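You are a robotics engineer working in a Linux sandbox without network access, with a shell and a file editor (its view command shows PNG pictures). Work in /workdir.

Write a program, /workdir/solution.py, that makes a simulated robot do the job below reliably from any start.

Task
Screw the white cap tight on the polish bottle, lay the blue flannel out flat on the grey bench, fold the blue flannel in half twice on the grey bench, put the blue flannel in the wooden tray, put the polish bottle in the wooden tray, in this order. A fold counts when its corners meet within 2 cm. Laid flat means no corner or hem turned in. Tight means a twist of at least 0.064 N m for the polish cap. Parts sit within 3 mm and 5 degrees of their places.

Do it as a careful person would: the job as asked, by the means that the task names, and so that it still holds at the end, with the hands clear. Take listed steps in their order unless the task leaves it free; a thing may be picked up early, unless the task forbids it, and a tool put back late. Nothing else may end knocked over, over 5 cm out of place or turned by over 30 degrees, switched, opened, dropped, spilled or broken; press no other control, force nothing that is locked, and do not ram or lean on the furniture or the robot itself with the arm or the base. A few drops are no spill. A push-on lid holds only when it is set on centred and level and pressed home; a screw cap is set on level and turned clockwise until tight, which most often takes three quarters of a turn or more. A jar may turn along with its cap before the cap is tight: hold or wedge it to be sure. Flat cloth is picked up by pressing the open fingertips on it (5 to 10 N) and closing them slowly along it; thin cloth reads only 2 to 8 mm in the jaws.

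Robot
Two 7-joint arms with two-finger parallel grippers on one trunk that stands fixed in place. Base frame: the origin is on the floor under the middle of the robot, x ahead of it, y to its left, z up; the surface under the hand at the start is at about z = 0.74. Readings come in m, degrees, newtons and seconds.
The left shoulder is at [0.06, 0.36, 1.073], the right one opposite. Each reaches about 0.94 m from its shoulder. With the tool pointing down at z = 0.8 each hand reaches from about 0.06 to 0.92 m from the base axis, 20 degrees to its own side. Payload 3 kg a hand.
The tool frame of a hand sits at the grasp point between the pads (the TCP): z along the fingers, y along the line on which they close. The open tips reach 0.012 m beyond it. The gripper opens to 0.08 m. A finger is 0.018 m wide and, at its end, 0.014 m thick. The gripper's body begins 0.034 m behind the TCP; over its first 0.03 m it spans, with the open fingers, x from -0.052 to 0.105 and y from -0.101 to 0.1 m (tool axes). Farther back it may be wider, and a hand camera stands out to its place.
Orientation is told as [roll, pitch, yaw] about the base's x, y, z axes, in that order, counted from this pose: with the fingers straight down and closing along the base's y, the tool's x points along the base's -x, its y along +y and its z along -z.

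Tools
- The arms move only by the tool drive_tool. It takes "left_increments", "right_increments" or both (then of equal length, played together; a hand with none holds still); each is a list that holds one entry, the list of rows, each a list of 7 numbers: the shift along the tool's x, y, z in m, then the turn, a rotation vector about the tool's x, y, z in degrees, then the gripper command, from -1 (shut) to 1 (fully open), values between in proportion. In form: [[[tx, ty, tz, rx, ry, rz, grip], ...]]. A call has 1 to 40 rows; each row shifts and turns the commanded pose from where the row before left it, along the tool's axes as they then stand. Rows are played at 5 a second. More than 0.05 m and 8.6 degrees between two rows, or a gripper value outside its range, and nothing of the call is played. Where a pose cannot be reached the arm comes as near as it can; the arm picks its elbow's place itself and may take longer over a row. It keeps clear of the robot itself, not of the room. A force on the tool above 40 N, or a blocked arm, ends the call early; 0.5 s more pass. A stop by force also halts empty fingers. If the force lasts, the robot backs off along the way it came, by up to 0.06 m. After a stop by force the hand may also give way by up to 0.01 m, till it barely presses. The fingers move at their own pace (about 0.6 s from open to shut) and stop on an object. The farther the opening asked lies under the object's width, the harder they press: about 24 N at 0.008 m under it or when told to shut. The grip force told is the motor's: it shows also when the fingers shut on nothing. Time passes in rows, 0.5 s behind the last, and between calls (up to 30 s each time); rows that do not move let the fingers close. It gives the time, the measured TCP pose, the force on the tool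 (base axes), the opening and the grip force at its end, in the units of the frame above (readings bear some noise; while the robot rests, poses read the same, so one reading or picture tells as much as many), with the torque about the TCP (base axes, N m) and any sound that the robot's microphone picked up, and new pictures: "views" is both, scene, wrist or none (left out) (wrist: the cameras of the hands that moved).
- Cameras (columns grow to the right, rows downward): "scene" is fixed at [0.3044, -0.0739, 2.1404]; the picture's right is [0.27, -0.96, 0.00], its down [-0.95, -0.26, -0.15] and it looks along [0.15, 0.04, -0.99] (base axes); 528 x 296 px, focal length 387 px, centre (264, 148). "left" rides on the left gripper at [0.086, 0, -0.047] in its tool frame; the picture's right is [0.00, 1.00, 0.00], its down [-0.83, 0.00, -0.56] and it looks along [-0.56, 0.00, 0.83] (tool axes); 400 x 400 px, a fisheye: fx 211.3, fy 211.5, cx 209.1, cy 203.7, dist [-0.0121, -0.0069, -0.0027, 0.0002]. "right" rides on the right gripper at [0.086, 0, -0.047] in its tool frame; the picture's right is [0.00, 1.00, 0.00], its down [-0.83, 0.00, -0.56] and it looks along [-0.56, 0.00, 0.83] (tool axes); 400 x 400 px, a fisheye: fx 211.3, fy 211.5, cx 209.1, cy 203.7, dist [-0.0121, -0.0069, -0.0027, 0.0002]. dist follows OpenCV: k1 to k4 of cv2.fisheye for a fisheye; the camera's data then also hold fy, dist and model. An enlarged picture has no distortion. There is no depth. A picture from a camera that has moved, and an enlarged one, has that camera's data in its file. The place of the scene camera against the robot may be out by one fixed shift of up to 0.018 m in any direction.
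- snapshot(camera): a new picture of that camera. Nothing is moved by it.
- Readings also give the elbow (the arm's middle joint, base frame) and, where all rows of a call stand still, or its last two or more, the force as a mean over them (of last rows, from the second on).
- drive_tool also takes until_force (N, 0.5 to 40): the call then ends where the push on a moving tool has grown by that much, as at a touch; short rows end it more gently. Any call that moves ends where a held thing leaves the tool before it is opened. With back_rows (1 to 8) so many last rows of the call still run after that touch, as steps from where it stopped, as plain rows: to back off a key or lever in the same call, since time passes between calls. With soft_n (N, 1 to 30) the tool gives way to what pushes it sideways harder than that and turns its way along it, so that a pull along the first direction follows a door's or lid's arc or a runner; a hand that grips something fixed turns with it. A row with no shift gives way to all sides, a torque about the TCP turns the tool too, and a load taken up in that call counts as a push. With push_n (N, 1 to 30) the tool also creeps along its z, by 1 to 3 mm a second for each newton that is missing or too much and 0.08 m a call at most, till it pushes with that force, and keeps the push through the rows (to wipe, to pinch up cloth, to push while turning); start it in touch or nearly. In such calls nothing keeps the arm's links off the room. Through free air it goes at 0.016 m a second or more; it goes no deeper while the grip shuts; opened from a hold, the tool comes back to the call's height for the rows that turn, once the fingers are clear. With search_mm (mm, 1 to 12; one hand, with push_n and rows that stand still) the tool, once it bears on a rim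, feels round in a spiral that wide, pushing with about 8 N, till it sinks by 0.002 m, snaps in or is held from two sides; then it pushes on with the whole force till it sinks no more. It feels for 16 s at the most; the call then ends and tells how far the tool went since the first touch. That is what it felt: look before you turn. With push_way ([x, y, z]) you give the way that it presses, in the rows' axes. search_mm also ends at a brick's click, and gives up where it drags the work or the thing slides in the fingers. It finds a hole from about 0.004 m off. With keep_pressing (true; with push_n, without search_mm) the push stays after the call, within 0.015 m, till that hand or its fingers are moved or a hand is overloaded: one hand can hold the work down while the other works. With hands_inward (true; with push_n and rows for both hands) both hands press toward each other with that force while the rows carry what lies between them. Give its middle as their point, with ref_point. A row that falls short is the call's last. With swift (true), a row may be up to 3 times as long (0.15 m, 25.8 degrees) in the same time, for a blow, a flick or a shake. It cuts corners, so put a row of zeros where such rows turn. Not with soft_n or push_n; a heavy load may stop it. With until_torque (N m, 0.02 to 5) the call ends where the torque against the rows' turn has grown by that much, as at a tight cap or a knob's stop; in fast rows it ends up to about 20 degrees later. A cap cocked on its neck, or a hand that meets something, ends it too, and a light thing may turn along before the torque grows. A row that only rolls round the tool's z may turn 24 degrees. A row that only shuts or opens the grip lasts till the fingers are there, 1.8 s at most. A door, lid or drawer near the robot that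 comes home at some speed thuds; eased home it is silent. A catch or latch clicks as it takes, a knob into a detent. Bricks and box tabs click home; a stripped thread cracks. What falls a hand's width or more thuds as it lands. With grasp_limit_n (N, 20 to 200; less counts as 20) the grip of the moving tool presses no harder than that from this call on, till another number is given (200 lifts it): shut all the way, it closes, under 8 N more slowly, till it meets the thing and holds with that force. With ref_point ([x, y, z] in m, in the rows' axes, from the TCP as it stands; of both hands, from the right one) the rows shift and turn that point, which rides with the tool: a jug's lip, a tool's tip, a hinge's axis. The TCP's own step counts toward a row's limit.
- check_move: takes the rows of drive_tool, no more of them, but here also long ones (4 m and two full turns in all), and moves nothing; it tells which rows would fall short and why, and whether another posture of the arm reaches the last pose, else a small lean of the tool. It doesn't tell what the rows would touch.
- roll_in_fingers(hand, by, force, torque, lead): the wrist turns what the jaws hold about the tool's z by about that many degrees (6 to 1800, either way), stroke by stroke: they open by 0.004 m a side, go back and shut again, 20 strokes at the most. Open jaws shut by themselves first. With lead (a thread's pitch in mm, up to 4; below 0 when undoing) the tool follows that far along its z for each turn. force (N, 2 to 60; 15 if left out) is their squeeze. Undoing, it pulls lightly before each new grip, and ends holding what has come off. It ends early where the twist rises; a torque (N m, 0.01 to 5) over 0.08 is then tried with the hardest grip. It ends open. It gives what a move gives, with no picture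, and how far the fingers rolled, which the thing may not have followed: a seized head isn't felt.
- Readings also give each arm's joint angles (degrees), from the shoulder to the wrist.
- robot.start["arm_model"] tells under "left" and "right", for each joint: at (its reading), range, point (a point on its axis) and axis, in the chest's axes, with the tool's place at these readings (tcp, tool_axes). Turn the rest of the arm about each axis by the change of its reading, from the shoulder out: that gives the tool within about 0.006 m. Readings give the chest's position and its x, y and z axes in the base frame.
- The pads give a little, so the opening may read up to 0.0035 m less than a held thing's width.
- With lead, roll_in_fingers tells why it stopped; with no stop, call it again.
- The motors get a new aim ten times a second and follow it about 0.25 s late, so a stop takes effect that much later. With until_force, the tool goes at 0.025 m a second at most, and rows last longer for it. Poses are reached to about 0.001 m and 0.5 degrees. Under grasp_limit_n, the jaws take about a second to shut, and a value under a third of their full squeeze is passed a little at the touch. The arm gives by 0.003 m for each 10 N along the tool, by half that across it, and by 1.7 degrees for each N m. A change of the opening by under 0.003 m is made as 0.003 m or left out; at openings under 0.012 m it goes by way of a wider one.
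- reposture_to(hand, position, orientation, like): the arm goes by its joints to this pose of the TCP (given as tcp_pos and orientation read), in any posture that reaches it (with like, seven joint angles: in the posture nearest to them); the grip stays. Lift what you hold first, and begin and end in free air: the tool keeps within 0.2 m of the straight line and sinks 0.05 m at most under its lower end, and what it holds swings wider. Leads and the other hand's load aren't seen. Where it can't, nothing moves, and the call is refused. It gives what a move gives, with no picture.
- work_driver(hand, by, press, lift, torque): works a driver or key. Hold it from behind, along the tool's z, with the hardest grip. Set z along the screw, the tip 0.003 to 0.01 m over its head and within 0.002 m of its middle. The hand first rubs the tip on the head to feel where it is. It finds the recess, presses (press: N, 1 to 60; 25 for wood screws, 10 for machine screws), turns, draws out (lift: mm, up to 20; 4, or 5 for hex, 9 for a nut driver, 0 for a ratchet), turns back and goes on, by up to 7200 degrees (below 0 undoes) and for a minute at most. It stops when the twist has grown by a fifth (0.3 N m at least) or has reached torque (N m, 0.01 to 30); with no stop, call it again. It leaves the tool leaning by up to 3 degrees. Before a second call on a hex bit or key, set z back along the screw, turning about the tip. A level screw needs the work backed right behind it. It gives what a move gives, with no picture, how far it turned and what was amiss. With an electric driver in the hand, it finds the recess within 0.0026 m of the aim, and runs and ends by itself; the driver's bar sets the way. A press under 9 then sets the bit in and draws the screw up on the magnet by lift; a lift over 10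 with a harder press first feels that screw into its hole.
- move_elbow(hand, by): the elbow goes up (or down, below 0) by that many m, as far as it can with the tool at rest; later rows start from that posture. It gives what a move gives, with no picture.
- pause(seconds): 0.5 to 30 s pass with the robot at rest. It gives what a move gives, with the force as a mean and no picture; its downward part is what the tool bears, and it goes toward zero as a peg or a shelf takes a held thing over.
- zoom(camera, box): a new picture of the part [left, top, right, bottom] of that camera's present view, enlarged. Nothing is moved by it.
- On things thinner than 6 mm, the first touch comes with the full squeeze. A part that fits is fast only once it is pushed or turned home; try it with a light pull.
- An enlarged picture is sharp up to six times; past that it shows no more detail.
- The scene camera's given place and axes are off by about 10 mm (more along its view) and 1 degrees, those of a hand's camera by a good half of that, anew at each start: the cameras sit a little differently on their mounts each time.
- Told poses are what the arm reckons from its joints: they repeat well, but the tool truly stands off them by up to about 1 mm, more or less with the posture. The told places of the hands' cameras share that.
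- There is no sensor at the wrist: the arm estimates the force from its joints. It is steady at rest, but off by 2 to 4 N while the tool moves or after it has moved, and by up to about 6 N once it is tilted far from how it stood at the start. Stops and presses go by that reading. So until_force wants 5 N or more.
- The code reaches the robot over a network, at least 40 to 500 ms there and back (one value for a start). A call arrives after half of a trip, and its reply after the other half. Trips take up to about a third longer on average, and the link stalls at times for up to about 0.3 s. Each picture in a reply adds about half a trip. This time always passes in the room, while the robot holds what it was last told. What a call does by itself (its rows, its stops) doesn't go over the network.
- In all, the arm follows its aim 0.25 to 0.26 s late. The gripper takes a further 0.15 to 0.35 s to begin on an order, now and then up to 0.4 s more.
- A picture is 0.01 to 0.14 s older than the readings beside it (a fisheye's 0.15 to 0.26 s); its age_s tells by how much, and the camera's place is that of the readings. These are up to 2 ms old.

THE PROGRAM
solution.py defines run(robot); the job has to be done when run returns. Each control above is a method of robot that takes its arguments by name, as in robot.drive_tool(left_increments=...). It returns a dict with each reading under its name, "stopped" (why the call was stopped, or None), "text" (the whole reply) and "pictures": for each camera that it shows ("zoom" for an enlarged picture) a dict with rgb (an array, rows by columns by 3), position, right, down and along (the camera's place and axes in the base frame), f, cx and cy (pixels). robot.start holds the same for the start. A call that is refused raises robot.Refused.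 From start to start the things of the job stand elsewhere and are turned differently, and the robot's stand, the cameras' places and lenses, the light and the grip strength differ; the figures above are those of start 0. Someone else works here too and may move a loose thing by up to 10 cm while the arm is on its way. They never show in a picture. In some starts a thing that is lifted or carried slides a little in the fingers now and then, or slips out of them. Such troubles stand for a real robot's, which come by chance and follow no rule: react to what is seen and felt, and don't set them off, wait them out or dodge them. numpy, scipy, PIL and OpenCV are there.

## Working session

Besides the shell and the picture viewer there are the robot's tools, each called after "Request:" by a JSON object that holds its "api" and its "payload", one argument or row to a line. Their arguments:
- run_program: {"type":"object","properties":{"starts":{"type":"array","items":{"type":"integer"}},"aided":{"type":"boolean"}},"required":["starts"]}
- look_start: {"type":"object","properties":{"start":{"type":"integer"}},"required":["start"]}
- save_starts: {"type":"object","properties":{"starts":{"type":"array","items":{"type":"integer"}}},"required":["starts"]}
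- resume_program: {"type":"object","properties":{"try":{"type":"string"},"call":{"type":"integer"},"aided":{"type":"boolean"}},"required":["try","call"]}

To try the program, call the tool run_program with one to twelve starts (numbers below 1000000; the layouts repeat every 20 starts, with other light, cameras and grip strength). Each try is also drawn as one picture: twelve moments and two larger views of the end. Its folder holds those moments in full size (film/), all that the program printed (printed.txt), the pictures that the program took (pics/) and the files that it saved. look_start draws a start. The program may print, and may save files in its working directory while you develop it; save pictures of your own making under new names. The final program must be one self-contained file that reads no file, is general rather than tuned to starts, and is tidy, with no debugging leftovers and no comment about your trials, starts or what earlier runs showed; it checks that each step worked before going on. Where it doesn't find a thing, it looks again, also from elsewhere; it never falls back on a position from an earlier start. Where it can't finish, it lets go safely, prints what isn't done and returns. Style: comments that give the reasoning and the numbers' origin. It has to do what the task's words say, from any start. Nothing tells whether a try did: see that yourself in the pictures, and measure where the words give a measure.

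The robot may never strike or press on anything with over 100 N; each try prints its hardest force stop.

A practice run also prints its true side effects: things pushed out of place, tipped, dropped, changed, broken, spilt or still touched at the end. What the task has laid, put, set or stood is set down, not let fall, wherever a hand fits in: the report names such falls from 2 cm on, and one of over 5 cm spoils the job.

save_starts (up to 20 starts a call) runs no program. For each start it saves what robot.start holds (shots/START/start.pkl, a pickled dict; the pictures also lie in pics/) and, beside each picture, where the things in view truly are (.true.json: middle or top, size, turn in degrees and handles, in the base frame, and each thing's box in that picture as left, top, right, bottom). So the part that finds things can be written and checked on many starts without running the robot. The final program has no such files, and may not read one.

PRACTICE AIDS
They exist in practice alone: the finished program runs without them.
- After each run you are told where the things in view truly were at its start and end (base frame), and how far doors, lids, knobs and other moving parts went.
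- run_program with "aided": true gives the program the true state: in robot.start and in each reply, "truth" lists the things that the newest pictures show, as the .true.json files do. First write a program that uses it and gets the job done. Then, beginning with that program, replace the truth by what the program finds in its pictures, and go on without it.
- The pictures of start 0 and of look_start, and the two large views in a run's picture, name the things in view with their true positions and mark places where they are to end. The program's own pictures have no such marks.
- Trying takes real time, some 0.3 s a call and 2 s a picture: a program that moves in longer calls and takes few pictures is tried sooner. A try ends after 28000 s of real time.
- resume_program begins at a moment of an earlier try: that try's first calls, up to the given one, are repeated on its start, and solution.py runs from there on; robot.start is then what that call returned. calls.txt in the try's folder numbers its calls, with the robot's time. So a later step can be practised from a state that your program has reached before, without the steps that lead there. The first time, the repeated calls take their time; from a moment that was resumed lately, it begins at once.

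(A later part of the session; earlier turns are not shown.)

```bash
cd /workdir && sed -n 1,520p solution.py
```

```text
"""Caps the polish bottle, lays the flannel flat, folds it twice, and puts both in the tray.

All is found with the hands' cameras, whose pictures are redrawn as plans of the bench. The flannel is
flattened and first folded by hanging it from both hands and drawing it on over the bench's front edge.
Each step is checked by sight or touch, and is done again if it has not worked.

Lengths are in metres and angles in degrees. The things' sizes and colours are measured ones.
"""
from contextlib import suppress

import cv2
import numpy as np
from scipy.ndimage import gaussian_filter1d
from scipy.optimize import least_squares
from scipy.spatial.transform import Rotation

LEFT, RIGHT = HANDS = ("left", "right")
SIDE = {LEFT: 1, RIGHT: -1}
OTHER = {LEFT: RIGHT, RIGHT: LEFT}
SHOULDER = {h: np.array([0.06, 0.36 * SIDE[h], 1.073]) for h in HANDS}
BENCH = 0.74            # height of the bench top
TIPS = 0.012            # the fingertips reach this far beyond the TCP
CLEAR = 0.88            # TCP height at which the tips pass over all loose things
QUICK = 8.4             # degrees a row, just under the controller's limit
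PARK = {LEFT: (0.36, 0.62), RIGHT: (0.38, -0.68)}       # where a hand is out of the other's way


class Failed(Exception):
    """A step could not be done; the text says which."""


class Blocked(Failed):
    """A move ended early."""


# ---------------------------------------------------------------- geometry

def unit(v):
    return np.asarray(v, float) / np.linalg.norm(v)


def bearing(v):
    return float(np.degrees(np.arctan2(v[1], v[0])))


def heading(angle):
    return np.array([np.cos(np.radians(angle)), np.sin(np.radians(angle))])


def leftward(v):
    return np.array([-v[1], v[0]])


def wrap(angle):
    return (angle + 180) % 360 - 180


def unwrapped(angle, near):
    return near + wrap(angle - near)


def pose(xy, z, yaw, lean=(0, 0)):
    """A hand's pose: TCP, yaw (not wrapped, so it tells the way the wrist is wound) and
    lean (level direction in which the fingers point, times their angle from straight down)."""
    return np.array([xy[0], xy[1], z, yaw, lean[0], lean[1]], float)


def moved(q, by=(0, 0), up=0.0, z=None, yaw=None, lean=None):
    return pose(q[:2] + by, q[2] + up if z is None else z,
                q[3] if yaw is None else yaw, q[4:] if lean is None else lean)


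def tool_axes(q):
    turn = (Rotation.from_rotvec([q[5], -q[4], 0], degrees=True)
            * Rotation.from_euler("z", q[3], degrees=True))
    return turn.as_matrix() @ np.diag([-1.0, 1.0, -1.0])


def outward(hand, xy):
    return unit(np.asarray(xy)[:2] - SHOULDER[hand][:2])


def middle_yaw(hand, xy):
    """The last joint turns from -209 to 119 degrees, counted from the arm's direction."""
    return bearing(outward(hand, xy)) - 45 * SIDE[hand]


def within_wrist(hand, xy, yaw, margin=12):
    """The nearest yaw that the last joint allows."""
    middle = middle_yaw(hand, xy)
    return min(max(yaw, middle - 164 + margin), middle + 164 - margin)


def yaw_fits(hand, xy, yaw, margin=12):
    return within_wrist(hand, xy, yaw, margin) == yaw


def stretch(hand, q):
    """From the shoulder to the wrist's middle, which by the arm model lies 0.21 m behind
    the TCP and 0.088 m beside the tool's axis."""
    axis = tool_axes(q)[:, 2]
    arm = q[:3] - 0.21 * axis - SHOULDER[hand]
    along = arm @ axis
    return np.hypot(along, np.linalg.norm(arm - along * axis) - 0.088)


def in_reach(hand, q, spare=0.008):
    """The elbow's range lets the wrist be 0.213 to 0.719 m from the shoulder."""
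    return 0.213 + 2 * spare <= stretch(hand, q) <= 0.719 - spare


def reaching(hand, q, most=45, way=None):
    """The pose, leaned just so far that the arm reaches it; None if `most` degrees won't do."""
    if way is None:
        way = outward(hand, q) * (1 if stretch(hand, q) > 0.4 else -1)
    for angle in range(most + 1):
        leaned = moved(q, lean=q[4:] + angle * way)
        if in_reach(hand, leaned):
            return leaned
    return None


def kept_over(q, height):
    """The pose, raised so far that the gripper's body and camera stay above this height."""
    corners = np.array([[x, y, z] for x, side, z in ((-0.052, 0.03, -0.034), (-0.032, 0.1, -0.034),
                                                     (0.032, 0.1, -0.034), (0.11, 0.02, -0.04))
                        for y in (-side, side)])
    return moved(q, z=max(q[2], height - (corners @ tool_axes(q)[2]).min()))


def handier(*places):
    """The hand with the most reach to spare at these places on the bench."""
    return max(HANDS, key=lambda h: min(0.253 - abs(stretch(h, pose(xy, 0.8, 0)) - 0.466) for xy in places))


# ---------------------------------------------------------------- motion

class Arms:
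    """Drives the hands through way points: a pose, (pose, opening) or (None, opening).
    A pose that is too far or too near for the arm is leaned into its reach."""

    def __init__(self, robot):
        self.robot = robot
        self.pose, self.width, self.joints = {}, {}, {}
        self.note(robot.start)
        self.opening = {h: 0.0 if robot.start[h + "_grasp_force"] > 3 else min(0.08, self.width[h])
                        for h in HANDS}

    def note(self, reply):
        self.reply = reply
        for hand in HANDS:
            if hand + "_tcp_pos" not in reply:
                continue
            tcp = np.array(reply[hand + "_tcp_pos"])
            turn = Rotation.from_euler("xyz", reply[hand + "_orientation"], degrees=True)
            fingers = turn.apply([0, 0, -1.0])
            level = max(np.hypot(*fingers[:2]), 1e-9)
            lean = fingers[:2] / level * np.degrees(np.arctan2(level, -fingers[2]))
            upright = Rotation.from_rotvec([lean[1], -lean[0], 0], degrees=True).inv() * turn
            self.joints[hand] = reply[hand + "_joint angles"]
            wound = bearing(outward(hand, tcp)) + SIDE[hand] * self.joints[hand][6]
            yaw = unwrapped(upright.as_rotvec(degrees=True)[2], wound)
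            self.pose[hand] = pose(tcp, tcp[2], yaw, lean)
            self.width[hand] = reply[hand + "_width"]
        return reply

    def raised(self, hand, z=CLEAR):
        """The hand's present pose, at this height or above."""
        return moved(self.pose[hand], z=max(z, self.pose[hand][2]))

    def rows(self, paths, step, turn):
        here = {h: self.pose[h] for h in paths}
        opening = dict(self.opening)
        rows = {h: [] for h in paths}
        for k in range(max(map(len, paths.values()))):
            way = {}
            for hand, path in paths.items():
                point = path[min(k, len(path) - 1)]
                goal, width = point if isinstance(point, tuple) else (point, None)
                leaned = None if goal is None else reaching(hand, goal)
                way[hand] = np.zeros(6) if goal is None else (goal if leaned is None else leaned) - here[hand]
                opening[hand] = opening[hand] if width is None else width
            count = int(np.ceil(max(1, *(max(np.linalg.norm(w[:3]) / step, np.linalg.norm(w[3:]) / turn)
                                         for w in way.values()))))
            for hand in paths:
                for _ in range(count):
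                    axes = tool_axes(here[hand])
                    here[hand] = here[hand] + way[hand] / count
                    spin = Rotation.from_matrix(axes.T @ tool_axes(here[hand])).as_rotvec(degrees=True)
                    shift = axes.T @ way[hand][:3] / count
                    rows[hand].append([float(v) for v in (*shift, *spin, opening[hand] / 0.04 - 1)])
        return rows

    def can(self, paths):
        """Whether the arms reach the whole way without meeting each other or the trunk."""
        rows = self.rows(paths, 0.1, 20)
        reply = self.robot.check_move(**{h + "_increments": [r[:40]] for h, r in rows.items()})
        return "short" not in reply["text"]

    def go(self, paths, step=0.045, turn=7.5, look=False, **options):
        """True if the way was gone to its end."""
        rows = self.rows(paths, step, turn)
        if look:
            # still rows let the arm settle, as the picture is up to 0.26 s older than the readings
            rows = {h: r + [[0.0] * 6 + r[-1][6:]] * 3 for h, r in rows.items()}
        count = len(next(iter(rows.values())))
        for first in range(0, count, 40):
            part = {h + "_increments": [r[first:first + 40]] for h, r in rows.items()}
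            if look and first + 40 >= count:
                part["views"] = "wrist"
            try:
                reply = self.note(self.robot.drive_tool(**part, **options))
            except self.robot.Refused as refusal:
                raise Blocked(f"a move was refused: {refusal}")
            for hand in paths:
                self.opening[hand] = (rows[hand][first:first + 40][-1][6] + 1) * 0.04
            if reply["stopped"] or "out of reach" in reply["text"]:
                return False
        return True

    def must(self, paths, **options):
        if not self.go(paths, **options):
            raise Blocked(self.reply["stopped"] or "a pose was out of reach")

    def unwind(self, hand):
        """The arm can wind joint 1 up against joint 3 till it loses reach; this takes that back."""
        here, joints = self.pose[hand], self.joints[hand]
        if abs(joints[2]) > 55 and here[2] > CLEAR + 0.04:        # on its way the tool may sink 0.05 m
            turn = Rotation.from_matrix(tool_axes(here) @ np.diag([-1.0, 1.0, -1.0]))
            like = [-SIDE[hand] * bearing(outward(hand, here)), 0, 0, joints[3], 0, 70, joints[6]]
            with suppress(self.robot.Refused):
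                self.note(self.robot.reposture_to(hand=hand, position=here[:3].tolist(), like=like,
                                                  orientation=turn.as_euler("xyz", degrees=True).tolist()))

    def part(self):
        """Arms that have come too close to each other may only move apart."""
        away = unit((self.pose[LEFT] - self.pose[RIGHT])[:2])
        for way in (away, np.array([0, 1.0])):
            self.go({h: [moved(self.pose[h], 0.025 * SIDE[h] * way, up=0.01)] for h in HANDS}, step=0.012)

    def park(self, hand):
        for _ in range(4):
            here = self.pose[hand]
            if np.linalg.norm(here[:2] - PARK[hand]) < 0.02:
                return
            yaw = here[3] if yaw_fits(hand, PARK[hand], here[3], 25) else 0
            up = moved(self.raised(hand, CLEAR + 0.05), (0, 0.02 * SIDE[hand]))
            if self.go({hand: [up, pose(PARK[hand], 1.0, yaw)]}, turn=QUICK):
                self.unwind(hand)
                return
            self.part()
        raise Blocked("an arm cannot get out of the way")

# ---------------------------------------------------------------- cameras

def project(picture, points):
    ray = np.asarray(points, float) - picture["position"]
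    x, y, z = ray @ picture["right"], ray @ picture["down"], ray @ picture["along"]
    if picture.get("model") == "fisheye":
        radius = np.hypot(x, y) + 1e-12
        angle = np.arctan2(radius, z)
        scale = angle * np.polyval([*picture["dist"][::-1], 1], angle ** 2) / radius
    else:
        scale = 1 / np.maximum(z, 1e-6)
    return np.stack([picture["cx"] + picture["f"] * x * scale,
                     picture["cy"] + picture.get("fy", picture["f"]) * y * scale], -1)


def remounted(picture, error):
    """The picture with its camera shifted and turned by the mount's error, given in tool axes."""
    axes, change = picture["tool"], error - picture.get("error", 0)
    turn = Rotation.from_rotvec(axes @ change[3:]).as_matrix()
    return dict(picture, error=error, position=picture["position"] + axes @ change[:3],
                **{name: turn @ picture[name] for name in ("right", "down", "along")})


def find_pads(pictures, tcp):
    """The last picture, a point on each open pad, and the pixels at which these show.

    The pads are the only thing that is dark in pictures from different places. The point is where
    a pad's end meets its innermost bulge, at (0.0065, +-0.0368, 0.011) in the tool frame."""
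    axes = pictures[-1]["tool"]
    grey = np.max([p["rgb"].mean(2) / np.median(p["rgb"][100:300, 100:300]) for p in pictures], 0)
    grey = cv2.GaussianBlur(grey, (0, 0), 0.7)
    seen = []
    for side in (-1, 1):
        corner = project(pictures[-1], tcp + axes @ [0, side * 0.043, 0.003]).astype(int) - 45
        patch = cv2.resize(grey[corner[1]:corner[1] + 90, corner[0]:corner[0] + 90], None,
                           fx=4, fy=4, interpolation=cv2.INTER_CUBIC)
        dark = patch < 0.52 * np.percentile(patch, 4) + 0.48 * np.median(patch)
        dark = cv2.morphologyEx(dark.astype("u1"), cv2.MORPH_OPEN, disc(25))
        _, labels, stats, middles = cv2.connectedComponentsWithStats(dark)
        weight = stats[1:, cv2.CC_STAT_AREA] / (1 + ((middles[1:] - 180) ** 2).sum(1) / 100 ** 2)
        if len(weight) == 0:
            return None
        rows, columns = np.nonzero(labels == 1 + np.argmax(weight))
        if not 8000 < len(rows) < 30000:        # a pad covers about 28 x 42 px, here 4 times enlarged
            return None
        end = np.percentile(rows, 2)
        bulge = np.percentile(columns[rows < end + 104], 50 - 48 * side)
        seen.append(corner + (np.array([bulge, end]) + 0.5) / 4 - 0.5)
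    marks = tcp + np.array([[0.0065, -0.0368, 0.011], [0.0065, 0.0368, 0.011]]) @ axes.T
    return pictures[-1], marks, np.array(seen)


def fit_mount(pads, views=()):
    """The mount's error that best explains where the pads show and, in `views`, the same points
    on the bench as (picture, places). Returns it with the points' true places and the misfit."""
    spread = np.repeat([0.005, 0.009], 3)       # of the mounts: half the scene camera's, in m and radians
    known = [(pads[0], pads[1], pads[2])] if pads else []
    shown = [(picture, project(picture, on_bench(places))) for picture, places in views]

    def misfit(x):
        off = [(project(remounted(p, x[:6]), marks) - seen) / 0.7 for p, marks, seen in known]
        off += [(project(remounted(p, x[:6]), on_bench(x[6:])) - seen) / 0.4 for p, seen in shown]
        return np.concatenate([x[:6] / spread] + [part.ravel() for part in off])

    fit = least_squares(misfit, np.append(np.zeros(6), views[0][1] if views else []), x_scale=0.005)
    return fit.x[:6], fit.x[6:].reshape(-1, 2), fit.cost


def on_bench(places, z=BENCH + 0.002):
    places = np.reshape(places, (-1, 2))
    return np.c_[places, np.full(len(places), z)]


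def disc(size):
    return cv2.getStructuringElement(cv2.MORPH_ELLIPSE, (size, size))


class Plan:
    """A picture redrawn as seen from straight above, true to scale at one height."""

    def __init__(self, pictures, middle, half, z=BENCH + 0.002, grain=0.001, below=0.25):
        self.grain, self.z = grain, z
        self.origin = np.asarray(middle, float)[:2] - half
        size = np.round(2 * np.broadcast_to(half, 2) / grain).astype(int)
        self.xy = self.place(np.stack(np.meshgrid(np.arange(size[0]), np.arange(size[1])), -1))
        points = np.dstack([self.xy, np.full(self.xy.shape[:2], z)])
        self.rgb = np.zeros((size[1], size[0], 3), "f4")
        self.seen = np.zeros((size[1], size[0]), bool)
        for picture in pictures:
            pixel = project(picture, points).astype("f4")
            height, width = picture["rgb"].shape[:2]
            inside = (pixel > 1).all(-1) & (pixel < [width - 2, height - 2]).all(-1)
            inside &= open_view(picture, points, below)
            rgb = cv2.remap(picture["rgb"], pixel[..., 0], pixel[..., 1], cv2.INTER_CUBIC)
            self.rgb[inside] = rgb[inside]
            self.seen |= inside

    def place(self, pixel):
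        return self.origin + (np.asarray(pixel) + 0.5) * self.grain

    def tint(self, white):
        """Logarithms of red and of blue over green, less those of the grey bench."""
        return tints(cv2.GaussianBlur(self.rgb, (0, 0), 0.8)) - white

    def outlines(self, mask):
        """The outlines of a mask's blobs in the base frame, the largest first."""
        found = cv2.findContours(mask.astype("u1"), cv2.RETR_EXTERNAL, cv2.CHAIN_APPROX_NONE)[0]
        return [self.place(c[:, 0]) for c in sorted(found, key=cv2.contourArea, reverse=True)]


def open_view(picture, points, below=0.25):
    """Which points lie within the lens's circle and short of the fingers, whose tips show
    14 degrees (a slope of 0.25) below its axis."""
    ray = points - picture["position"]
    along = ray @ picture["along"]
    return (along > 0.59 * np.linalg.norm(ray, axis=-1)) & (ray @ picture["down"] < below * along)


def tints(rgb):
    level = np.log(np.asarray(rgb, "f4") + 8)
    return level[..., [0, 2]] - level[..., [1]]


def area(outline):
    return cv2.contourArea(np.asarray(outline, "f4"))


# ---------------------------------------------------------------- the flannel in pictures

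def blue_mask(plan, white):
    """The flannel is 0.75 bluer than red, so its edge lies at half that; the sheen on its
    ridges brings it down to 0.2. Teal things are no bluer than they are green."""
    tint = plan.tint(white)
    blueness = (tint[..., 1] - tint[..., 0]) * (plan.seen & (tint[..., 1] > 0.04))
    sheen = cv2.erode((blueness > 0.18).astype("u1"), disc(5))
    return cv2.morphologyEx((blueness > 0.38) | sheen, cv2.MORPH_CLOSE, disc(3))


def flannel_outline(plan, white):
    """The outline of the largest blue patch, a point each millimetre, counter-clockwise."""
    found = plan.outlines(blue_mask(plan, white))
    if not found or area(found[0]) < 0.02 ** 2:
        return None
    line = gaussian_filter1d(found[0], 1.0, axis=0, mode="wrap")
    if cv2.contourArea(line.astype("f4"), True) < 0:
        line = line[::-1]
    line = np.vstack([line, line[:1]])
    length = np.append(0, np.cumsum(np.linalg.norm(np.diff(line, axis=0), axis=1)))
    steps = np.arange(0, length[-1], 0.001)
    return np.stack([np.interp(steps, length, line[:, k]) for k in (0, 1)], 1)


BLUNT = 3.0      # the flaw from which a bend no longer passes for a corner


class Corner:
    """A corner of an outline: tip, way (unit bisector, inward), angle, index on the outline,
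    and flaw: about 1 or less for a cut corner lying flat, more for the rounded bend of a fold."""

    def __init__(self, outline, index):
        hems, bend = [], 0
        for side in (-1, 1):
            hem = outline[(index + side * np.arange(4, 25)) % len(outline)]
            middle = hem.mean(0)
            along, across = np.linalg.svd(hem - middle)[2]
            hems.append((middle, along * np.sign(along @ (middle - outline[index]))))
            bend = max(bend, np.abs((hem - middle) @ across).max())
        (a, along_a), (b, along_b) = hems
        self.tip = a + along_a * np.linalg.lstsq(np.c_[along_a, -along_b], b - a, rcond=None)[0][0]
        self.way = unit(along_a + along_b)
        self.angle = np.degrees(np.arccos(np.clip(along_a @ along_b, -1, 1)))
        self.index = index
        blunt = np.linalg.norm(outline - self.tip, axis=1).min()
        self.flaw = abs(self.angle - 90) / 25 + bend / 0.001 + max(0, blunt - 0.002) / 0.002


def inner_angles(outline, arm):
    """The angle at each point of an outline, between the points `arm` millimetres to either side."""
    back, ahead = np.roll(outline, arm, 0) - outline, np.roll(outline, -arm, 0) - outline
    cross = ahead[:, 0] * back[:, 1] - ahead[:, 1] * back[:, 0]
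    return np.degrees(np.arctan2(cross, (back * ahead).sum(1))) % 360


def corners_of(outline, arm=12, widest=135):
    """Where the outline bends outward by more than 45 degrees within `arm` millimetres."""
    angle = inner_angles(outline, arm)
    sharpest = np.min([np.roll(angle, k) for k in range(-arm, arm + 1)], 0)
    return [Corner(outline, i) for i in np.nonzero((angle < widest) & (angle == sharpest))[0]]


def holds_on(outline, point):
    """The places to pinch: corners, blunt bends, under which a corner is often tucked, and
    the place nearest to a point."""
    found = [c for c in corners_of(outline) if c.flaw < BLUNT]
    nearest = np.linalg.norm(outline - point, axis=1).argmin()
    for bend in corners_of(outline, 40) + [Corner(outline, nearest)]:
        tip = outline[bend.index]
        if all(np.linalg.norm(c.tip - tip) > 0.035 for c in found):
            bend.tip, bend.flaw = tip, BLUNT
            bend.way = leftward(unit(outline[(bend.index + 25) % len(outline)] - outline[bend.index - 25]))
            found.append(bend)
    return found


class Sheet:
    """Straight lines through the four sides of an outline. Their `corners` come in the order
    near left, near right, far right, far left; `gaps` tells how far the cloth stays off each,
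    `points` its angle there, and `dent` how far it strays from the lines elsewhere."""

    def __init__(self, outline):
        box = cv2.boxPoints(cv2.minAreaRect(outline.astype("f4"))).astype(float)
        box = box[np.argsort([(bearing(p - box.mean(0)) - 90) % 360 for p in box])]
        sides = np.roll(box, -1, 0) - box
        depths = np.array([(outline - a) @ leftward(unit(side)) for a, side in zip(box, sides)])
        normals, offsets = [], []
        for k, (a, side) in enumerate(zip(box, sides)):
            hem = outline[(depths.argmin(0) == k) & (np.abs((outline - a) @ side / (side @ side) - 0.5) < 0.38)]
            line = [*unit(side), *a]
            if len(hem) > 20:
                line = cv2.fitLine((1000 * hem).astype("f4"), cv2.DIST_HUBER, 0, 0.01, 0.01).ravel()
                line = line / [1, 1, 1000, 1000]        # the robust fit counts in millimetres
            normals.append(leftward(line[:2]))
            offsets.append(normals[-1] @ line[2:])
        normals, offsets = np.array(normals), np.array(offsets)
        self.place(np.array([np.linalg.lstsq(normals[[k - 1, k]], offsets[[k - 1, k]], rcond=None)[0]
                             for k in range(4)]))
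        to_corners = np.linalg.norm(outline[:, None] - self.corners, axis=-1)
        self.gaps = to_corners.min(0)
        self.points = np.array([inner_angles(outline, 7)[near].min() for near in (to_corners < self.gaps + 0.002).T])
        self.dent = np.abs(outline @ normals.T - offsets).min(1)[to_corners.min(1) > 0.05].max(initial=0)
        self.outline = outline

    def place(self, corners):
        self.corners, self.middle = corners, corners.mean(0)
        lengthwise = (corners[2] + corners[3] - corners[0] - corners[1]) / 2
        self.ahead, self.length = unit(lengthwise), np.linalg.norm(lengthwise)
        self.left = leftward(self.ahead)
        self.width = (corners[0] + corners[3] - corners[1] - corners[2]) @ self.left / 2


def edge_along(outline, point, way):
    """Where the outline is met on going from `point` along `way`, over a fingertip's width."""
    ahead, aside = ((outline - point) @ np.c_[way, leftward(way)]).T
    met = ahead[(np.abs(aside) < 0.008) & (ahead > 0)]
    if len(met) == 0:
        raise Failed("an edge of the flannel is not to be seen")
    return point + way * np.median(met[met < met.min() + 0.015])


def twill(plan, way):
    """How plainly ribs show that cross `way` and stand 0.01 m apart, as those of the weave do."""
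    level = np.log(plan.rgb.sum(2).clip(0) + 8)
    away = plan.xy - plan.xy.mean((0, 1))
    weight = np.exp(-(away ** 2).sum(2) / 0.04 ** 2) * plan.seen
    ribs = (level - cv2.GaussianBlur(level, (0, 0), 6)) * np.exp(2j * np.pi * away @ way / 0.01)
    return abs(np.sum(ribs * weight)) / (weight.sum() + 1)


# ---------------------------------------------------------------- the hard things in pictures

TRAY = np.array([0.32, 0.235])      # outside; its rim is 0.025 high and 0.005 thick
RIM, FLOOR = BENCH + 0.025, BENCH + 0.005
CAP_RADIUS, CAP_HEIGHT = 0.0125, 0.017
NECK = BENCH + 0.1055               # the white insert in the bottle's mouth, 0.0165 across
CAPPED = BENCH + 0.108              # the top of the cap once it is screwed down
BOTTLE_RADIUS = 0.021
```

```bash
cd /workdir && sed -n 520,1010p solution.py
```

```text
def grey_mask(plan, white):
    """The bare bench: no tint, and neither much darker nor much lighter than most of it."""
    level = cv2.GaussianBlur(plan.rgb.mean(2), (0, 0), 0.8)
    plain = plan.seen & (np.abs(plan.tint(white)).max(2) < 0.07)
    usual = np.percentile(level[plain], 60) if plain.any() else 1
    return plain & (level > 0.55 * usual) & (level < 1.35 * usual)


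def front_edge(picture, white):
    """The x of the bench's front edge, where the largest grey patch ends toward the robot.
    About 0.007 m of that patch is the slab's front face."""
    plan = Plan([picture], (0.42, picture["position"][1]), (0.27, 0.2), z=BENCH, grain=0.002)
    grey = cv2.morphologyEx(grey_mask(plan, white).astype("u1"), cv2.MORPH_OPEN, disc(9))
    _, labels, stats, _ = cv2.connectedComponentsWithStats(grey)
    bench = labels == 1 + np.argmax(stats[1:, cv2.CC_STAT_AREA])
    return 0.007 + plan.origin[0] + plan.grain * np.median(bench.argmax(1)[bench.any(1)])


class Tray:
    """`along` points down its length, away from the robot, and `across` to its left."""

    def __init__(self, middle, yaw):
        self.middle, self.along, self.across = np.array(middle), heading(yaw), heading(yaw + 90)
        self.right = self.at(0, -TRAY[1] / 2)[1] - TRAY[0] / 2 * abs(self.along[1])

    def at(self, along, across):
        return self.middle + along * self.along + across * self.across

    def local(self, points):
        return (np.asarray(points) - self.middle) @ np.c_[self.along, self.across]

    def outside(self, points):
        return (np.abs(self.local(points)) - TRAY / 2).max(-1)


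def find_tray(picture, white):
    """Fits the tray's outline to a dark brown patch: red 0.37 over green, where the light
    wood of the next bench has 0.17. The flannel may lie in it."""
    plan = Plan([picture], (0.7, picture["position"][1]), (0.38, 0.5), z=RIM, grain=0.002)
    tint = plan.tint(white)
    brown = plan.seen & (tint[..., 0] > 0.24) & (tint[..., 1] < -0.1)
    inner = cv2.erode(plan.seen.astype("u1"), disc(7))
    for outline in plan.outlines(cv2.morphologyEx(brown.astype("u1"), cv2.MORPH_CLOSE, disc(3)))[:3]:
        column, row = ((outline - plan.origin) / plan.grain).astype(int).T
        edge = outline[inner[row, column] > 0]
        middle, _, yaw = cv2.minAreaRect(outline.astype("f4"))
        if len(edge) < 150:
            continue
        fit = least_squares(lambda p: Tray(p[:2], p[2]).outside(edge) + 0.001, [*middle, (yaw + 45) % 90 - 45],
                            loss="cauchy", f_scale=0.004, x_scale=[0.01, 0.01, 3])
        tray = Tray(fit.x[:2], fit.x[2])
        on_rim = tray.local(edge[np.abs(fit.fun) < 0.008])
        if len(on_rim) > 0.5 * len(edge) and np.all(np.ptp(on_rim, axis=0) > (0.1, 0.21)):
            return tray
    return None


def white_discs(picture, white, middle, half, z, radius):
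    """Middles of white discs of this radius at this height, the clearest first. A third of
    the rim may be faint, since a cap's white wall adjoins its top on the camera's side."""
    plan = Plan([picture], middle, half, z, 0.0005 if half < 0.08 else 0.001, below=0.42)
    level = cv2.GaussianBlur(np.log(np.maximum(plan.rgb[..., 2], 0) + 8), (0, 0), 0.7)
    ways = heading(np.arange(0, 360, 15)).T

    def ring(image, size):
        return np.array([cv2.warpAffine(image, np.c_[np.eye(2), -way * size / plan.grain], image.shape[::-1])
                         for way in ways])

    score = np.sort(ring(level, radius - 0.003) - ring(level, radius + 0.003), 0)[8]
    plain = (plan.seen & (np.abs(plan.tint(white)).max(2) < 0.12)).astype("f4")
    score *= (ring(plain, radius / 2).mean(0) > 0.8) & (ring(plan.seen.astype("f4"), radius + 0.004).min(0) > 0.9)
    steps = ring(level, radius - 0.001) - ring(level, radius + 0.001)
    near = int(0.007 / plan.grain)
    peaks = np.argwhere((score > 0.1) & (score == cv2.dilate(score, disc(3 * near | 1))))
    found = []
    for row, column in sorted(peaks, key=lambda p: -score[tuple(p)]):
        part = np.s_[row - near:row + near + 1, column - near:column + near + 1]
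        free = ways @ unit(plan.xy[row, column] - picture["position"][:2]) > -0.3
        fit = np.tanh(steps[free][(np.s_[:], *part)] / 0.3).mean(0)
        weight = np.maximum(fit - 0.85 * fit.max(), 1e-6)
        found.append(np.average(plan.xy[part].reshape(-1, 2), 0, weight.ravel()))
    return found


def colours_round(picture, xy, radius, z):
    ring = on_bench(xy + radius * heading(np.arange(0, 360, 15)).T, z)
    pixel = project(picture, ring).astype("f4")[None]
    return cv2.remap(picture["rgb"], pixel[..., 0], pixel[..., 1], cv2.INTER_LINEAR)[0]


def amber(tint):
    """The bottle is 1.0 redder than blue; the tray has 0.6."""
    return (tint[..., 0] - tint[..., 1] > 0.72) & (tint[..., 1] < -0.25)


def find_bottles(picture, white, middle, half, capped, floor=BENCH):
    """The bottle is a white top over an amber shoulder."""
    z, radius = (CAPPED, CAP_RADIUS) if capped else (NECK, 0.0082)
    for xy in white_discs(picture, white, middle, half, z + floor - BENCH, radius):
        shoulder = [colours_round(picture, xy, r, floor + 0.075) for r in (0.015, 0.0165, 0.018, 0.0195)]
        if amber(tints(shoulder) - white).any(0).mean() > 0.52:
            yield xy


def find_fallen(picture, white, middle, half, front):
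    """The middle of a capped bottle that lies on its side and the way to its cap, or None. It is
    amber at the foot and at the shoulder, whichever way the label between them faces."""
    plan = Plan([picture], middle, max(half, 0.12), BENCH + 0.035, 0.002)
    tint, blue = plan.tint(white), plan.rgb[..., 2]
    ambers = plan.seen & amber(tint) & (plan.xy[..., 0] > front)     # the rug has that colour too
    whites = (np.abs(tint).max(2) < 0.15) & (blue > 1.25 * np.median(blue[plan.seen]))
    offsets = np.stack(np.meshgrid(*[plan.grain * np.arange(-35, 36)] * 2), -1)

    def share(mask, way, start, end, radius):
        band = (abs(offsets @ way - (start + end) / 2) < (end - start) / 2) & (abs(offsets @ leftward(way)) < radius)
        return cv2.filter2D(mask.astype("f4"), -1, band / band.sum(), borderType=cv2.BORDER_CONSTANT)

    ways = heading(np.arange(0, 360, 5)).T
    fit = np.array([share(ambers, way, -0.054, -0.042, BOTTLE_RADIUS) * share(ambers, way, 0.014, 0.03, BOTTLE_RADIUS)
                    * share(whites, way, 0.037, 0.054, CAP_RADIUS) for way in ways])
    if fit.max() < 0.18:
        return None
    turns, rows, columns = np.nonzero(fit > 0.9 * fit.max())
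    return plan.xy[rows, columns].mean(0), unit(ways[turns].mean(0))


class Cap:
    """A spot that may be the cap. Seen from straight above it is `upright` if it is a full disc.
    On its side it is a block, 0.017 m long in the direction `axis`; open end up it is hollow."""

    def __init__(self, outline, plan, lighter, brown):
        box = cv2.boxPoints(cv2.minAreaRect(1000 * outline.astype("f4"))).astype(float) / 1000
        short, long = sorted(np.diff(box[:3], axis=0), key=np.linalg.norm)
        self.xy, self.sides = box.mean(0), np.linalg.norm([short, long], axis=1)
        away = np.linalg.norm(plan.xy - self.xy, axis=-1)
        middle, rim = np.median(lighter[away < 0.005]), np.percentile(lighter[abs(away - 0.011) < 0.0015], 60)
        hollow = middle < 0.7 * rim
        self.axis = None if hollow or self.sides[0] > max(0.0205, 0.86 * self.sides[1]) else bearing(short)
        self.upright = not hollow and self.axis is None
        # The cap is 1.5 times as light as the bench and lies apart; the bottle's white top has amber by it.
        round_it = plan.seen & (abs(away - 0.025) < 0.007)
        self.likely = ((rim > 1.03 if hollow else middle > 1.4) and brown[away < 0.025].mean() < 0.04
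                       and np.sum(abs(lighter[round_it] - 0.9) < 0.3) > 0.7 * round_it.sum())


def find_caps(picture, white, middle, half):
    """Untinted spots of the cap's size: light ones, and dark ones for its inside."""
    plan = Plan([picture], middle, half, BENCH + CAP_HEIGHT)
    if not plan.seen.any():
        return
    blue = np.where(plan.seen, plan.rgb[..., 2], np.median(plan.rgb[plan.seen, 2])).clip(0, 255).astype("u1")
    lighter = (cv2.GaussianBlur(blue, (0, 0), 0.8) + 8.0) / (cv2.medianBlur(blue, 61) + 8.0)
    tint = plan.tint(white)
    plain = plan.seen & (np.abs(tint).max(2) < 0.15)
    for mask in (lighter > 1.25, lighter < 0.75):
        for outline in plan.outlines(cv2.morphologyEx((plain & mask).astype("u1"), cv2.MORPH_CLOSE, disc(3))):
            if 0.012 ** 2 < area(cv2.convexHull(outline.astype("f4"))) < 0.033 ** 2:
                cap = Cap(outline, plan, lighter, plan.seen & amber(tint))
                if cap.likely and 0.013 < cap.sides[0] and cap.sides[1] < 0.04:
                    yield cap

# ---------------------------------------------------------------- looking

SURVEY = 1.115          # TCP height from which a hand's camera takes in the whole flannel
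HOVER = 0.86            # TCP height for a last look at a corner; the heap is up to 0.08 high


class Eyes:
    def __init__(self, arms):
        self.arms = arms
        self.error = {h: np.zeros(6) for h in HANDS}
        self.pads, self.white = dict.fromkeys(HANDS), {}

    def corrected(self, hand, picture):
        return remounted(dict(picture, tool=tool_axes(self.arms.pose[hand])), self.error[hand])

    def picture(self, hand):
        """The picture that came with the last move, or a new one."""
        reply = self.arms.reply
        if hand not in reply.get("pictures", {}):
            reply = self.arms.robot.snapshot(camera=hand)
        return self.corrected(hand, reply["pictures"][hand])

    def enlarged(self, hand, picture, middle, radius, z=BENCH):
        ring = [[*(np.asarray(middle)[:2] + radius * heading(a)), z] for a in range(0, 360, 30)]
        pixels = project(picture, ring)
        size = int(np.clip(np.ptp(pixels, axis=0).max(), 66, 300))
        left, top = np.clip((pixels.min(0) + pixels.max(0) - size) / 2, 0, 400 - size).astype(int).tolist()
        reply = self.arms.robot.zoom(camera=hand, box=[left, top, left + size, top + size])
        return self.corrected(hand, reply["pictures"]["zoom"])

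    def calibrate(self):
        """Finds each camera's true place and the bench's colour in it. Returns the last pictures."""
        taken = {h: [] for h in HANDS}
        # low enough for the pads to stand against the bench, and turned so that the background changes
        for x, y, z, yaw in [(0.44, 0.27, 0.97, 0), (0.40, 0.20, 0.95, -10), (0.42, 0.22, 0.95, 25),
                             (0.60, 0.30, 0.96, 35), (0.56, 0.20, 0.97, 5), (0.44, 0.20, 1.10, 0),
                             (0.62, 0.22, 0.95, 20), (0.38, 0.30, 0.95, 45), (0.44, 0.20, 1.10, 0)]:
            self.arms.must({h: [(pose((x, SIDE[h] * y - 0.05), z, -SIDE[h] * yaw), 0.08)] for h in HANDS},
                           look=True)
            for hand in HANDS:
                taken[hand].append(self.picture(hand))
                pads = z > 1 and not self.pads[hand] and find_pads(taken[hand], self.arms.pose[hand][:3])
                if pads:
                    error, _, misfit = fit_mount(pads)
                    if misfit < 11:
                        self.pads[hand], self.error[hand] = pads, error
            if all(self.pads.values()):
                break
        pictures = {h: self.picture(h) for h in HANDS}
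        for hand in HANDS:
            plan = Plan([pictures[hand]], (0.65, -0.15), (0.2, 0.35), grain=0.003)
            tint = plan.tint(0)[plan.seen]
            white = np.median(tint, 0)
            for width in (0.25, 0.15, 0.08):
                white = np.median(tint[np.abs(tint - white).max(1) < width], 0)
            self.white[hand] = white
        return pictures

    def survey(self, hand, middle, radius, yaw=None, aside=0.0, height=SURVEY):
        """Takes the hand's camera over a place. Returns its picture."""
        arms = self.arms
        arms.park(OTHER[hand])
        yaw = arms.pose[hand][3] if yaw is None else yaw
        while not yaw_fits(hand, middle, yaw, 30):
            yaw -= np.sign(yaw - bearing(outward(hand, middle))) * 10
        # the camera rides 0.086 m behind the TCP and sees 20 degrees behind itself
        behind = max(min(0.06, radius), radius - 0.35 * (height - BENCH))
        goal = pose(middle + heading(yaw) * (0.086 - behind) + heading(yaw + 90) * aside, height, yaw)
        goal[0] = max(goal[0], 0.32)        # clear of the trunk
        while not in_reach(hand, goal):
            goal = moved(goal, 0.01 * outward(hand, goal) * (-1 if stretch(hand, goal) > 0.4 else 1))
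        for _ in range(3):
            there = arms.go({hand: [arms.raised(hand), goal]}, turn=QUICK, look=True)
            arms.unwind(hand)
            if there:
                return self.picture(hand)
        raise Blocked("the camera cannot be taken there")


class Site:
    """The bench's `front` edge and the tray. The flannel is worked on to the right of y = `left`."""

    def __init__(self, eyes):
        self.eyes = eyes
        self.pictures = eyes.calibrate()
        self.front = np.mean([front_edge(self.pictures[h], eyes.white[h]) for h in HANDS])
        trays = [find_tray(self.pictures[h], eyes.white[h]) for h in HANDS]
        self.tray = next(filter(None, trays), Tray((self.front + 0.3, 0), 0))
        self.look_at_tray()

    def look_at_tray(self):
        for shift in ((0, 0), (-0.05, 0.15), (-0.05, -0.15), (0, 0.3)):
            middle = self.tray.middle + shift
            hand = handier(middle)
            tray = find_tray(self.eyes.survey(hand, middle, 0.2, 0), self.eyes.white[hand])
            if tray:
                self.tray, self.left = tray, tray.right - 0.02
                return
        raise Failed("the tray is not to be seen")


# ---------------------------------------------------------------- the flannel

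SHORT, LONG = 0.314, 0.392      # the flannel's sides
INSET = 0.029                   # from a corner's tip to the middle of a pinch: both fingertips lie on the cloth
SPAN = 0.034                    # opening for that pinch
SCOOP, SCOOPED = 0.046, 0.041   # opening for sweeping up all four plies, and how much of them it takes
LAYER = 0.001                   # each layer of cloth between the pads adds about this to the opening
HELD = 1.5 * LAYER              # a pinch doubles the cloth, and empty jaws read 0.001 or less


class Flannel:
    def __init__(self, arms, eyes, site):
        self.arms, self.eyes, self.site = arms, eyes, site
        self.middle, self.radius = np.array([site.front + 0.23, site.left - 0.2]), 0.2
        self.laid_by = []       # where the hands last let go of it after it had hung
        self.spine = 0.0        # the bearing of the first fold, as seen from the flannel's middle

    def look(self, yaw=None, aside=0.0, hand=RIGHT):
        """The flannel's outline, seen from above."""
        for _ in range(4):
            self.picture = picture = self.eyes.survey(hand, self.middle, self.radius, yaw, aside)
            white = self.eyes.white[hand]
            rough = flannel_outline(Plan([picture], self.middle, 0.4, grain=0.002), white)
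            if rough is None:
                raise Failed("the flannel is not to be seen")
            middle, radius = cv2.minEnclosingCircle(rough.astype("f4"))
            whole = open_view(picture, on_bench(middle + (rough - middle) * 1.06)).all()
            self.middle, self.radius = np.array(middle), radius + 0.02
            if whole:
                break
        sharp = self.eyes.enlarged(hand, picture, self.middle, self.radius)
        plan = Plan([picture, sharp], self.middle, self.radius + 0.02)
        outline = flannel_outline(plan, white)
        return rough if outline is None else outline

    def close_look(self, hand, xy, z=BENCH + 0.002):
        """The outline round a place in the hand's present picture."""
        plan = Plan([self.eyes.picture(hand)], xy, 0.1, z)
        outline = flannel_outline(plan, self.eyes.white[hand])
        if outline is None:
            raise Failed("the flannel is not where it was")
        return outline

    def corner_near(self, hand, tip, within=0.06):
        near = [c for c in holds_on(self.close_look(hand, tip), tip) if np.linalg.norm(c.tip - tip) < within]
        return min(near, key=lambda c: c.flaw + np.linalg.norm(c.tip - tip) / 0.015, default=None)

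    def press(self, hand, q, lowest=BENCH + TIPS - 0.004):
        """Sets the fingertips down on what lies under pose q."""
        arms = self.arms
        by_tray = self.site.tray.outside(q[:2]) < 0.05
        start = max(q[2], lowest + 0.014, (RIM + TIPS + 0.008) * by_tray)
        arms.must({hand: [moved(q, z=start + 0.02), moved(q, z=start)]})
        arms.go({hand: [moved(q, z=lowest)]}, step=0.002, until_force=5)
        if by_tray and arms.pose[hand][2] > RIM + TIPS - 0.002:
            raise Failed("a finger has come down on the tray's rim")

    def stroke(self, hand, by, opening, push):
        """Opens or shuts the jaws slowly while the tips press on the cloth and the hand moves `by`."""
        here, before = self.arms.pose[hand], self.arms.opening[hand]
        count = max(4, int(abs(opening - before) / 0.004))
        path = [(moved(here, by * k / count), before + (opening - before) * k / count) for k in range(count + 1)]
        return self.arms.go({hand: [None] + path}, push_n=push)

    def pinch(self, hand, corner, yaw):
        """Pinches up the cloth at a corner. The hand moves inward by half the opening as it
        shuts, so that the rest of the cloth stays where it is. True if the jaws hold it."""
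        arms = self.arms
        q = pose(corner.tip + INSET * corner.way, 0.76, yaw)
        # the fingers reach 0.033 m from the pinch's middle, and must clear the tray's rim
        q = moved(q, -np.clip(0.038 - self.site.tray.outside(q[:2]), 0, 0.025) * self.site.tray.across)
        arms.must({hand: [(moved(q, z=0.82), SPAN)]})
        self.press(hand, q)
        self.stroke(hand, corner.way * SPAN / 2, 0.0, 7)
        return arms.go({hand: [moved(arms.pose[hand], up=0.025)]}) and arms.width[hand] > HELD

    def way_over(self, hand, corner, twist, wound):
        yaw = within_wrist(hand, corner.tip, unwrapped(bearing(corner.way), wound) + twist, 18)
        above = pose(corner.tip + INSET * corner.way, HOVER, yaw)
        up = self.arms.raised(hand, HOVER)
        return [(up, SPAN), moved(above, z=min(up[2], 0.95)), above]

    def take(self, hand, corner, twists, wound):
        """Tries to pinch a corner with each twist in turn, looking closely before each try. A twist
        is the hand's yaw less the bearing of the corner's bisector, which is counted from near
        `wound`. Cloth buckles more readily one way than the other. Returns the twist that took."""
        for twist in twists:
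            path = self.way_over(hand, corner, twist, wound)
            if not self.arms.can({hand: path}):
                continue
            self.arms.must({hand: path[:2]})
            self.arms.unwind(hand)
            self.arms.must({hand: path[2:]}, look=True)
            corner = self.corner_near(hand, corner.tip)
            if corner is None:
                return None
            yaw = self.way_over(hand, corner, twist, wound)[-1][3]
            if self.pinch(hand, corner, yaw):
                return yaw - unwrapped(bearing(corner.way), wound)
        return None

    def unpinch(self, hand, twist):
        """Sets a pinch down and undoes it: the opening fingertips spread the cloth out again."""
        arms = self.arms
        way = heading(arms.pose[hand][3] - twist)
        # coming down inward turns the dangling tip outward, so that it isn't tucked under
        here = moved(arms.pose[hand], way * 0.02, z=BENCH + TIPS + 0.004)
        arms.must({hand: [here]}, step=0.005)
        arms.go({hand: [moved(here, z=BENCH + TIPS - 0.004)]}, step=0.002, until_force=5)
        self.stroke(hand, -way * (SPAN / 2 + 0.026), SPAN, 5)
        arms.must({hand: [moved(arms.pose[hand], up=0.04)]})

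    def check_held(self, hands=HANDS):
        if min(self.arms.width[h] for h in hands) < HELD:
            raise Failed("the flannel has slipped from a hand")

    def let_go(self):
        """Lays whatever part of the flannel is still held down along its place, and opens."""
        arms, site = self.arms, self.site
        holding = [h for h in HANDS if arms.opening[h] < 0.002 and arms.width[h] > HELD]
        empty = [h for h in HANDS if h not in holding and arms.pose[h][2] < 0.95]
        if empty:
            arms.go({h: [(moved(arms.pose[h], (0, 0.02 * SIDE[h]), up=0.04), 0.04)] for h in empty})
        if len(holding) == 1:
            arms.park(OTHER[holding[0]])
        if any(arms.pose[h][2] > 0.87 for h in holding):
            middle = np.mean([arms.pose[h][:2] for h in holding], 0)
            by = np.array([site.front + 0.42, site.left - 0.17]) - middle
            by *= next((k for k in np.linspace(1, 0.1, 10) if all(
                reaching(h, moved(arms.pose[h], k * by, z=0.78, lean=(0, 0)), 20) is not None for h in holding)), 0)
            arms.go({h: [moved(arms.pose[h], 0.25 * by, z=min(arms.pose[h][2], 1.0)),
                         moved(arms.pose[h], by, z=0.79, lean=(0, 0))] for h in holding}, step=0.03)
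            self.middle, self.radius = middle + by / 2, 0.3
            self.laid_by = [arms.pose[h][:2] for h in holding]
        if holding:
            arms.go({h: [moved(arms.pose[h], z=min(arms.pose[h][2], 0.785))] for h in holding}, step=0.02)
            arms.go({h: [(None, 0.04)] * 3 + [moved(arms.pose[h], (0, 0.02 * SIDE[h]), z=CLEAR)] for h in holding})

    def push_aside(self):
        """Slides the heap away from the tray, to lay bare what its edge covers."""
        sheet = Sheet(self.look())
        self.slide(sheet, np.array([sheet.middle[0], max(sheet.middle[1] - 0.08, self.site.left - 0.32)]), 0)

    def choose_pair(self, outline, tried, brought):
        """Two places for the left and the right hand, with a hem between them that has the cloth
        on its near or right side. What hung lowest is a true corner, and the hem that hangs from
        a true corner leads to the next one, so that each round comes nearer to a good pair.
        `brought` is the last pair's places if the left one has just been brought into reach."""
        holds = holds_on(outline, SHOULDER[LEFT][:2])
        if area(outline) > 0.7 * SHORT * LONG and not brought:
            sheet = Sheet(outline)
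            return [min(holds, key=lambda c: np.linalg.norm(c.tip - sheet.corners[k])) for k in (0, 3)]

        def cost(pair):
            a, b = pair
            chord, askew = np.linalg.norm(a.tip - b.tip), wrap(bearing(b.tip - a.tip) + 90)
            hem = (a.index - b.index) % len(outline) * 0.001
            far = np.linalg.norm(a.tip - SHOULDER[LEFT][:2])
            if brought:
                place = np.linalg.norm(a.tip - brought[0]) / 0.01 + min(np.linalg.norm(b.tip - brought[1]) / 0.03, 3)
            elif self.laid_by:
                place = a.tip[0] / 0.05 + far / 0.15 + 10 * (a.tip[0] > self.laid_by[0][0] - 0.09)
            else:
                place = far / 0.06
            failed = sum(np.linalg.norm(c.tip - tip) < 0.02 for c in pair for tip in tried)
            # one free hem runs straight and is as long as a side
            return (1.5 * a.flaw + b.flaw + 8 * (1 - chord / hem) + max(0, 0.26 - hem, hem - 0.41) / 0.05 + place
                    + 2 * failed + max(0, askew - 90, -askew) / 40 + 100 * (not -60 < askew < 160)
                    + 1000 * max(0, 0.14 - chord))

        return min(((a, b) for a in holds for b in holds if a.index != b.index), key=cost)

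    def bring_near(self, corner, other):
        """The right hand drags a corner to where the left one reaches it, and no farther to the
        right than the other corner. Returns its new place."""
        arms, site = self.arms, self.site
        twist = self.take(RIGHT, corner, (90, 0, 90), bearing(outward(RIGHT, corner.tip)))
        if twist is None:
            raise Failed("a corner of the flannel cannot be pinched")
        here = arms.pose[RIGHT]
        goal = np.array([site.front + 0.09, site.left - 0.04])
        for xy in np.linspace(here[:2], goal, 20):
            if np.linalg.norm(xy - SHOULDER[LEFT][:2]) < 0.73 and xy[1] > other.tip[1] - 0.05:
                break
        arms.must({RIGHT: [moved(here, z=0.79), pose(xy, 0.79, here[3])]}, step=0.03)
        self.unpinch(RIGHT, twist)
        return xy - INSET * heading(here[3] - twist)

    def take_pair(self, a, b):
        """The left hand pinches corner a and the right one b. Returns their twists."""
        arms = self.arms
        askew = wrap(bearing(b.tip - a.tip) + 90)
        twist = self.take(RIGHT, b, (0, -90, 0), askew + 135)
        if twist is None:
            raise Failed("a corner of the flannel cannot be pinched")
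        # neighbouring corners buckle crosswise to each other
        twists = (-90, 0, -90) if twist > -45 else (0, -90, 0)
        here = arms.pose[RIGHT]
        xy, radius = here[:2], max(np.linalg.norm(here[:2] - a.tip), 0.24)
        # the right hand swings round corner a till its arm leaves room for the left one
        for shift in (0, 0.04, 0.04, 0.05, 0.06, 0.06, 0.06, 0.06, 0.06):
            aside = unit(unit(xy - a.tip) + [0, -1.5])
            xy = xy + shift * aside
            xy = a.tip + unit(xy - a.tip) * min(np.linalg.norm(xy - a.tip), radius + 0.02)
            arms.must({RIGHT: [pose(xy, 0.80, within_wrist(RIGHT, xy, here[3], 40), -30 * aside)]}, step=0.025)
            path = self.way_over(LEFT, a, twists[0], askew - 135)
            if arms.can({LEFT: path + [moved(path[-1], 0.03 * a.way + 0.015 * aside, z=0.76)]}):
                break
        twists = {RIGHT: twist, LEFT: self.take(LEFT, a, twists, askew - 135)}
        if twists[LEFT] is None:
            arms.park(LEFT)
            arms.must({RIGHT: [moved(here, z=0.79)]}, step=0.025)
            self.unpinch(RIGHT, twist)
            raise Failed("a corner of the flannel cannot be pinched")
        return twists

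    def off_the_shoulder(self):
        """How far to the left the flannel must hang so that, close to the trunk, the left hand
        passes the right shoulder."""
        return max(0, -0.17 - self.site.left) if self.site.front < 0.3 else 0

    def hang_and_lay(self, twists):
        """Hangs the flannel out taut before the bench, and draws it on over the front edge, which
        combs it flat."""
        arms, site = self.arms, self.site
        # Up and round until the hands stand side by side, leaning apart so that the arms keep clear.
        start = dict(arms.pose)
```

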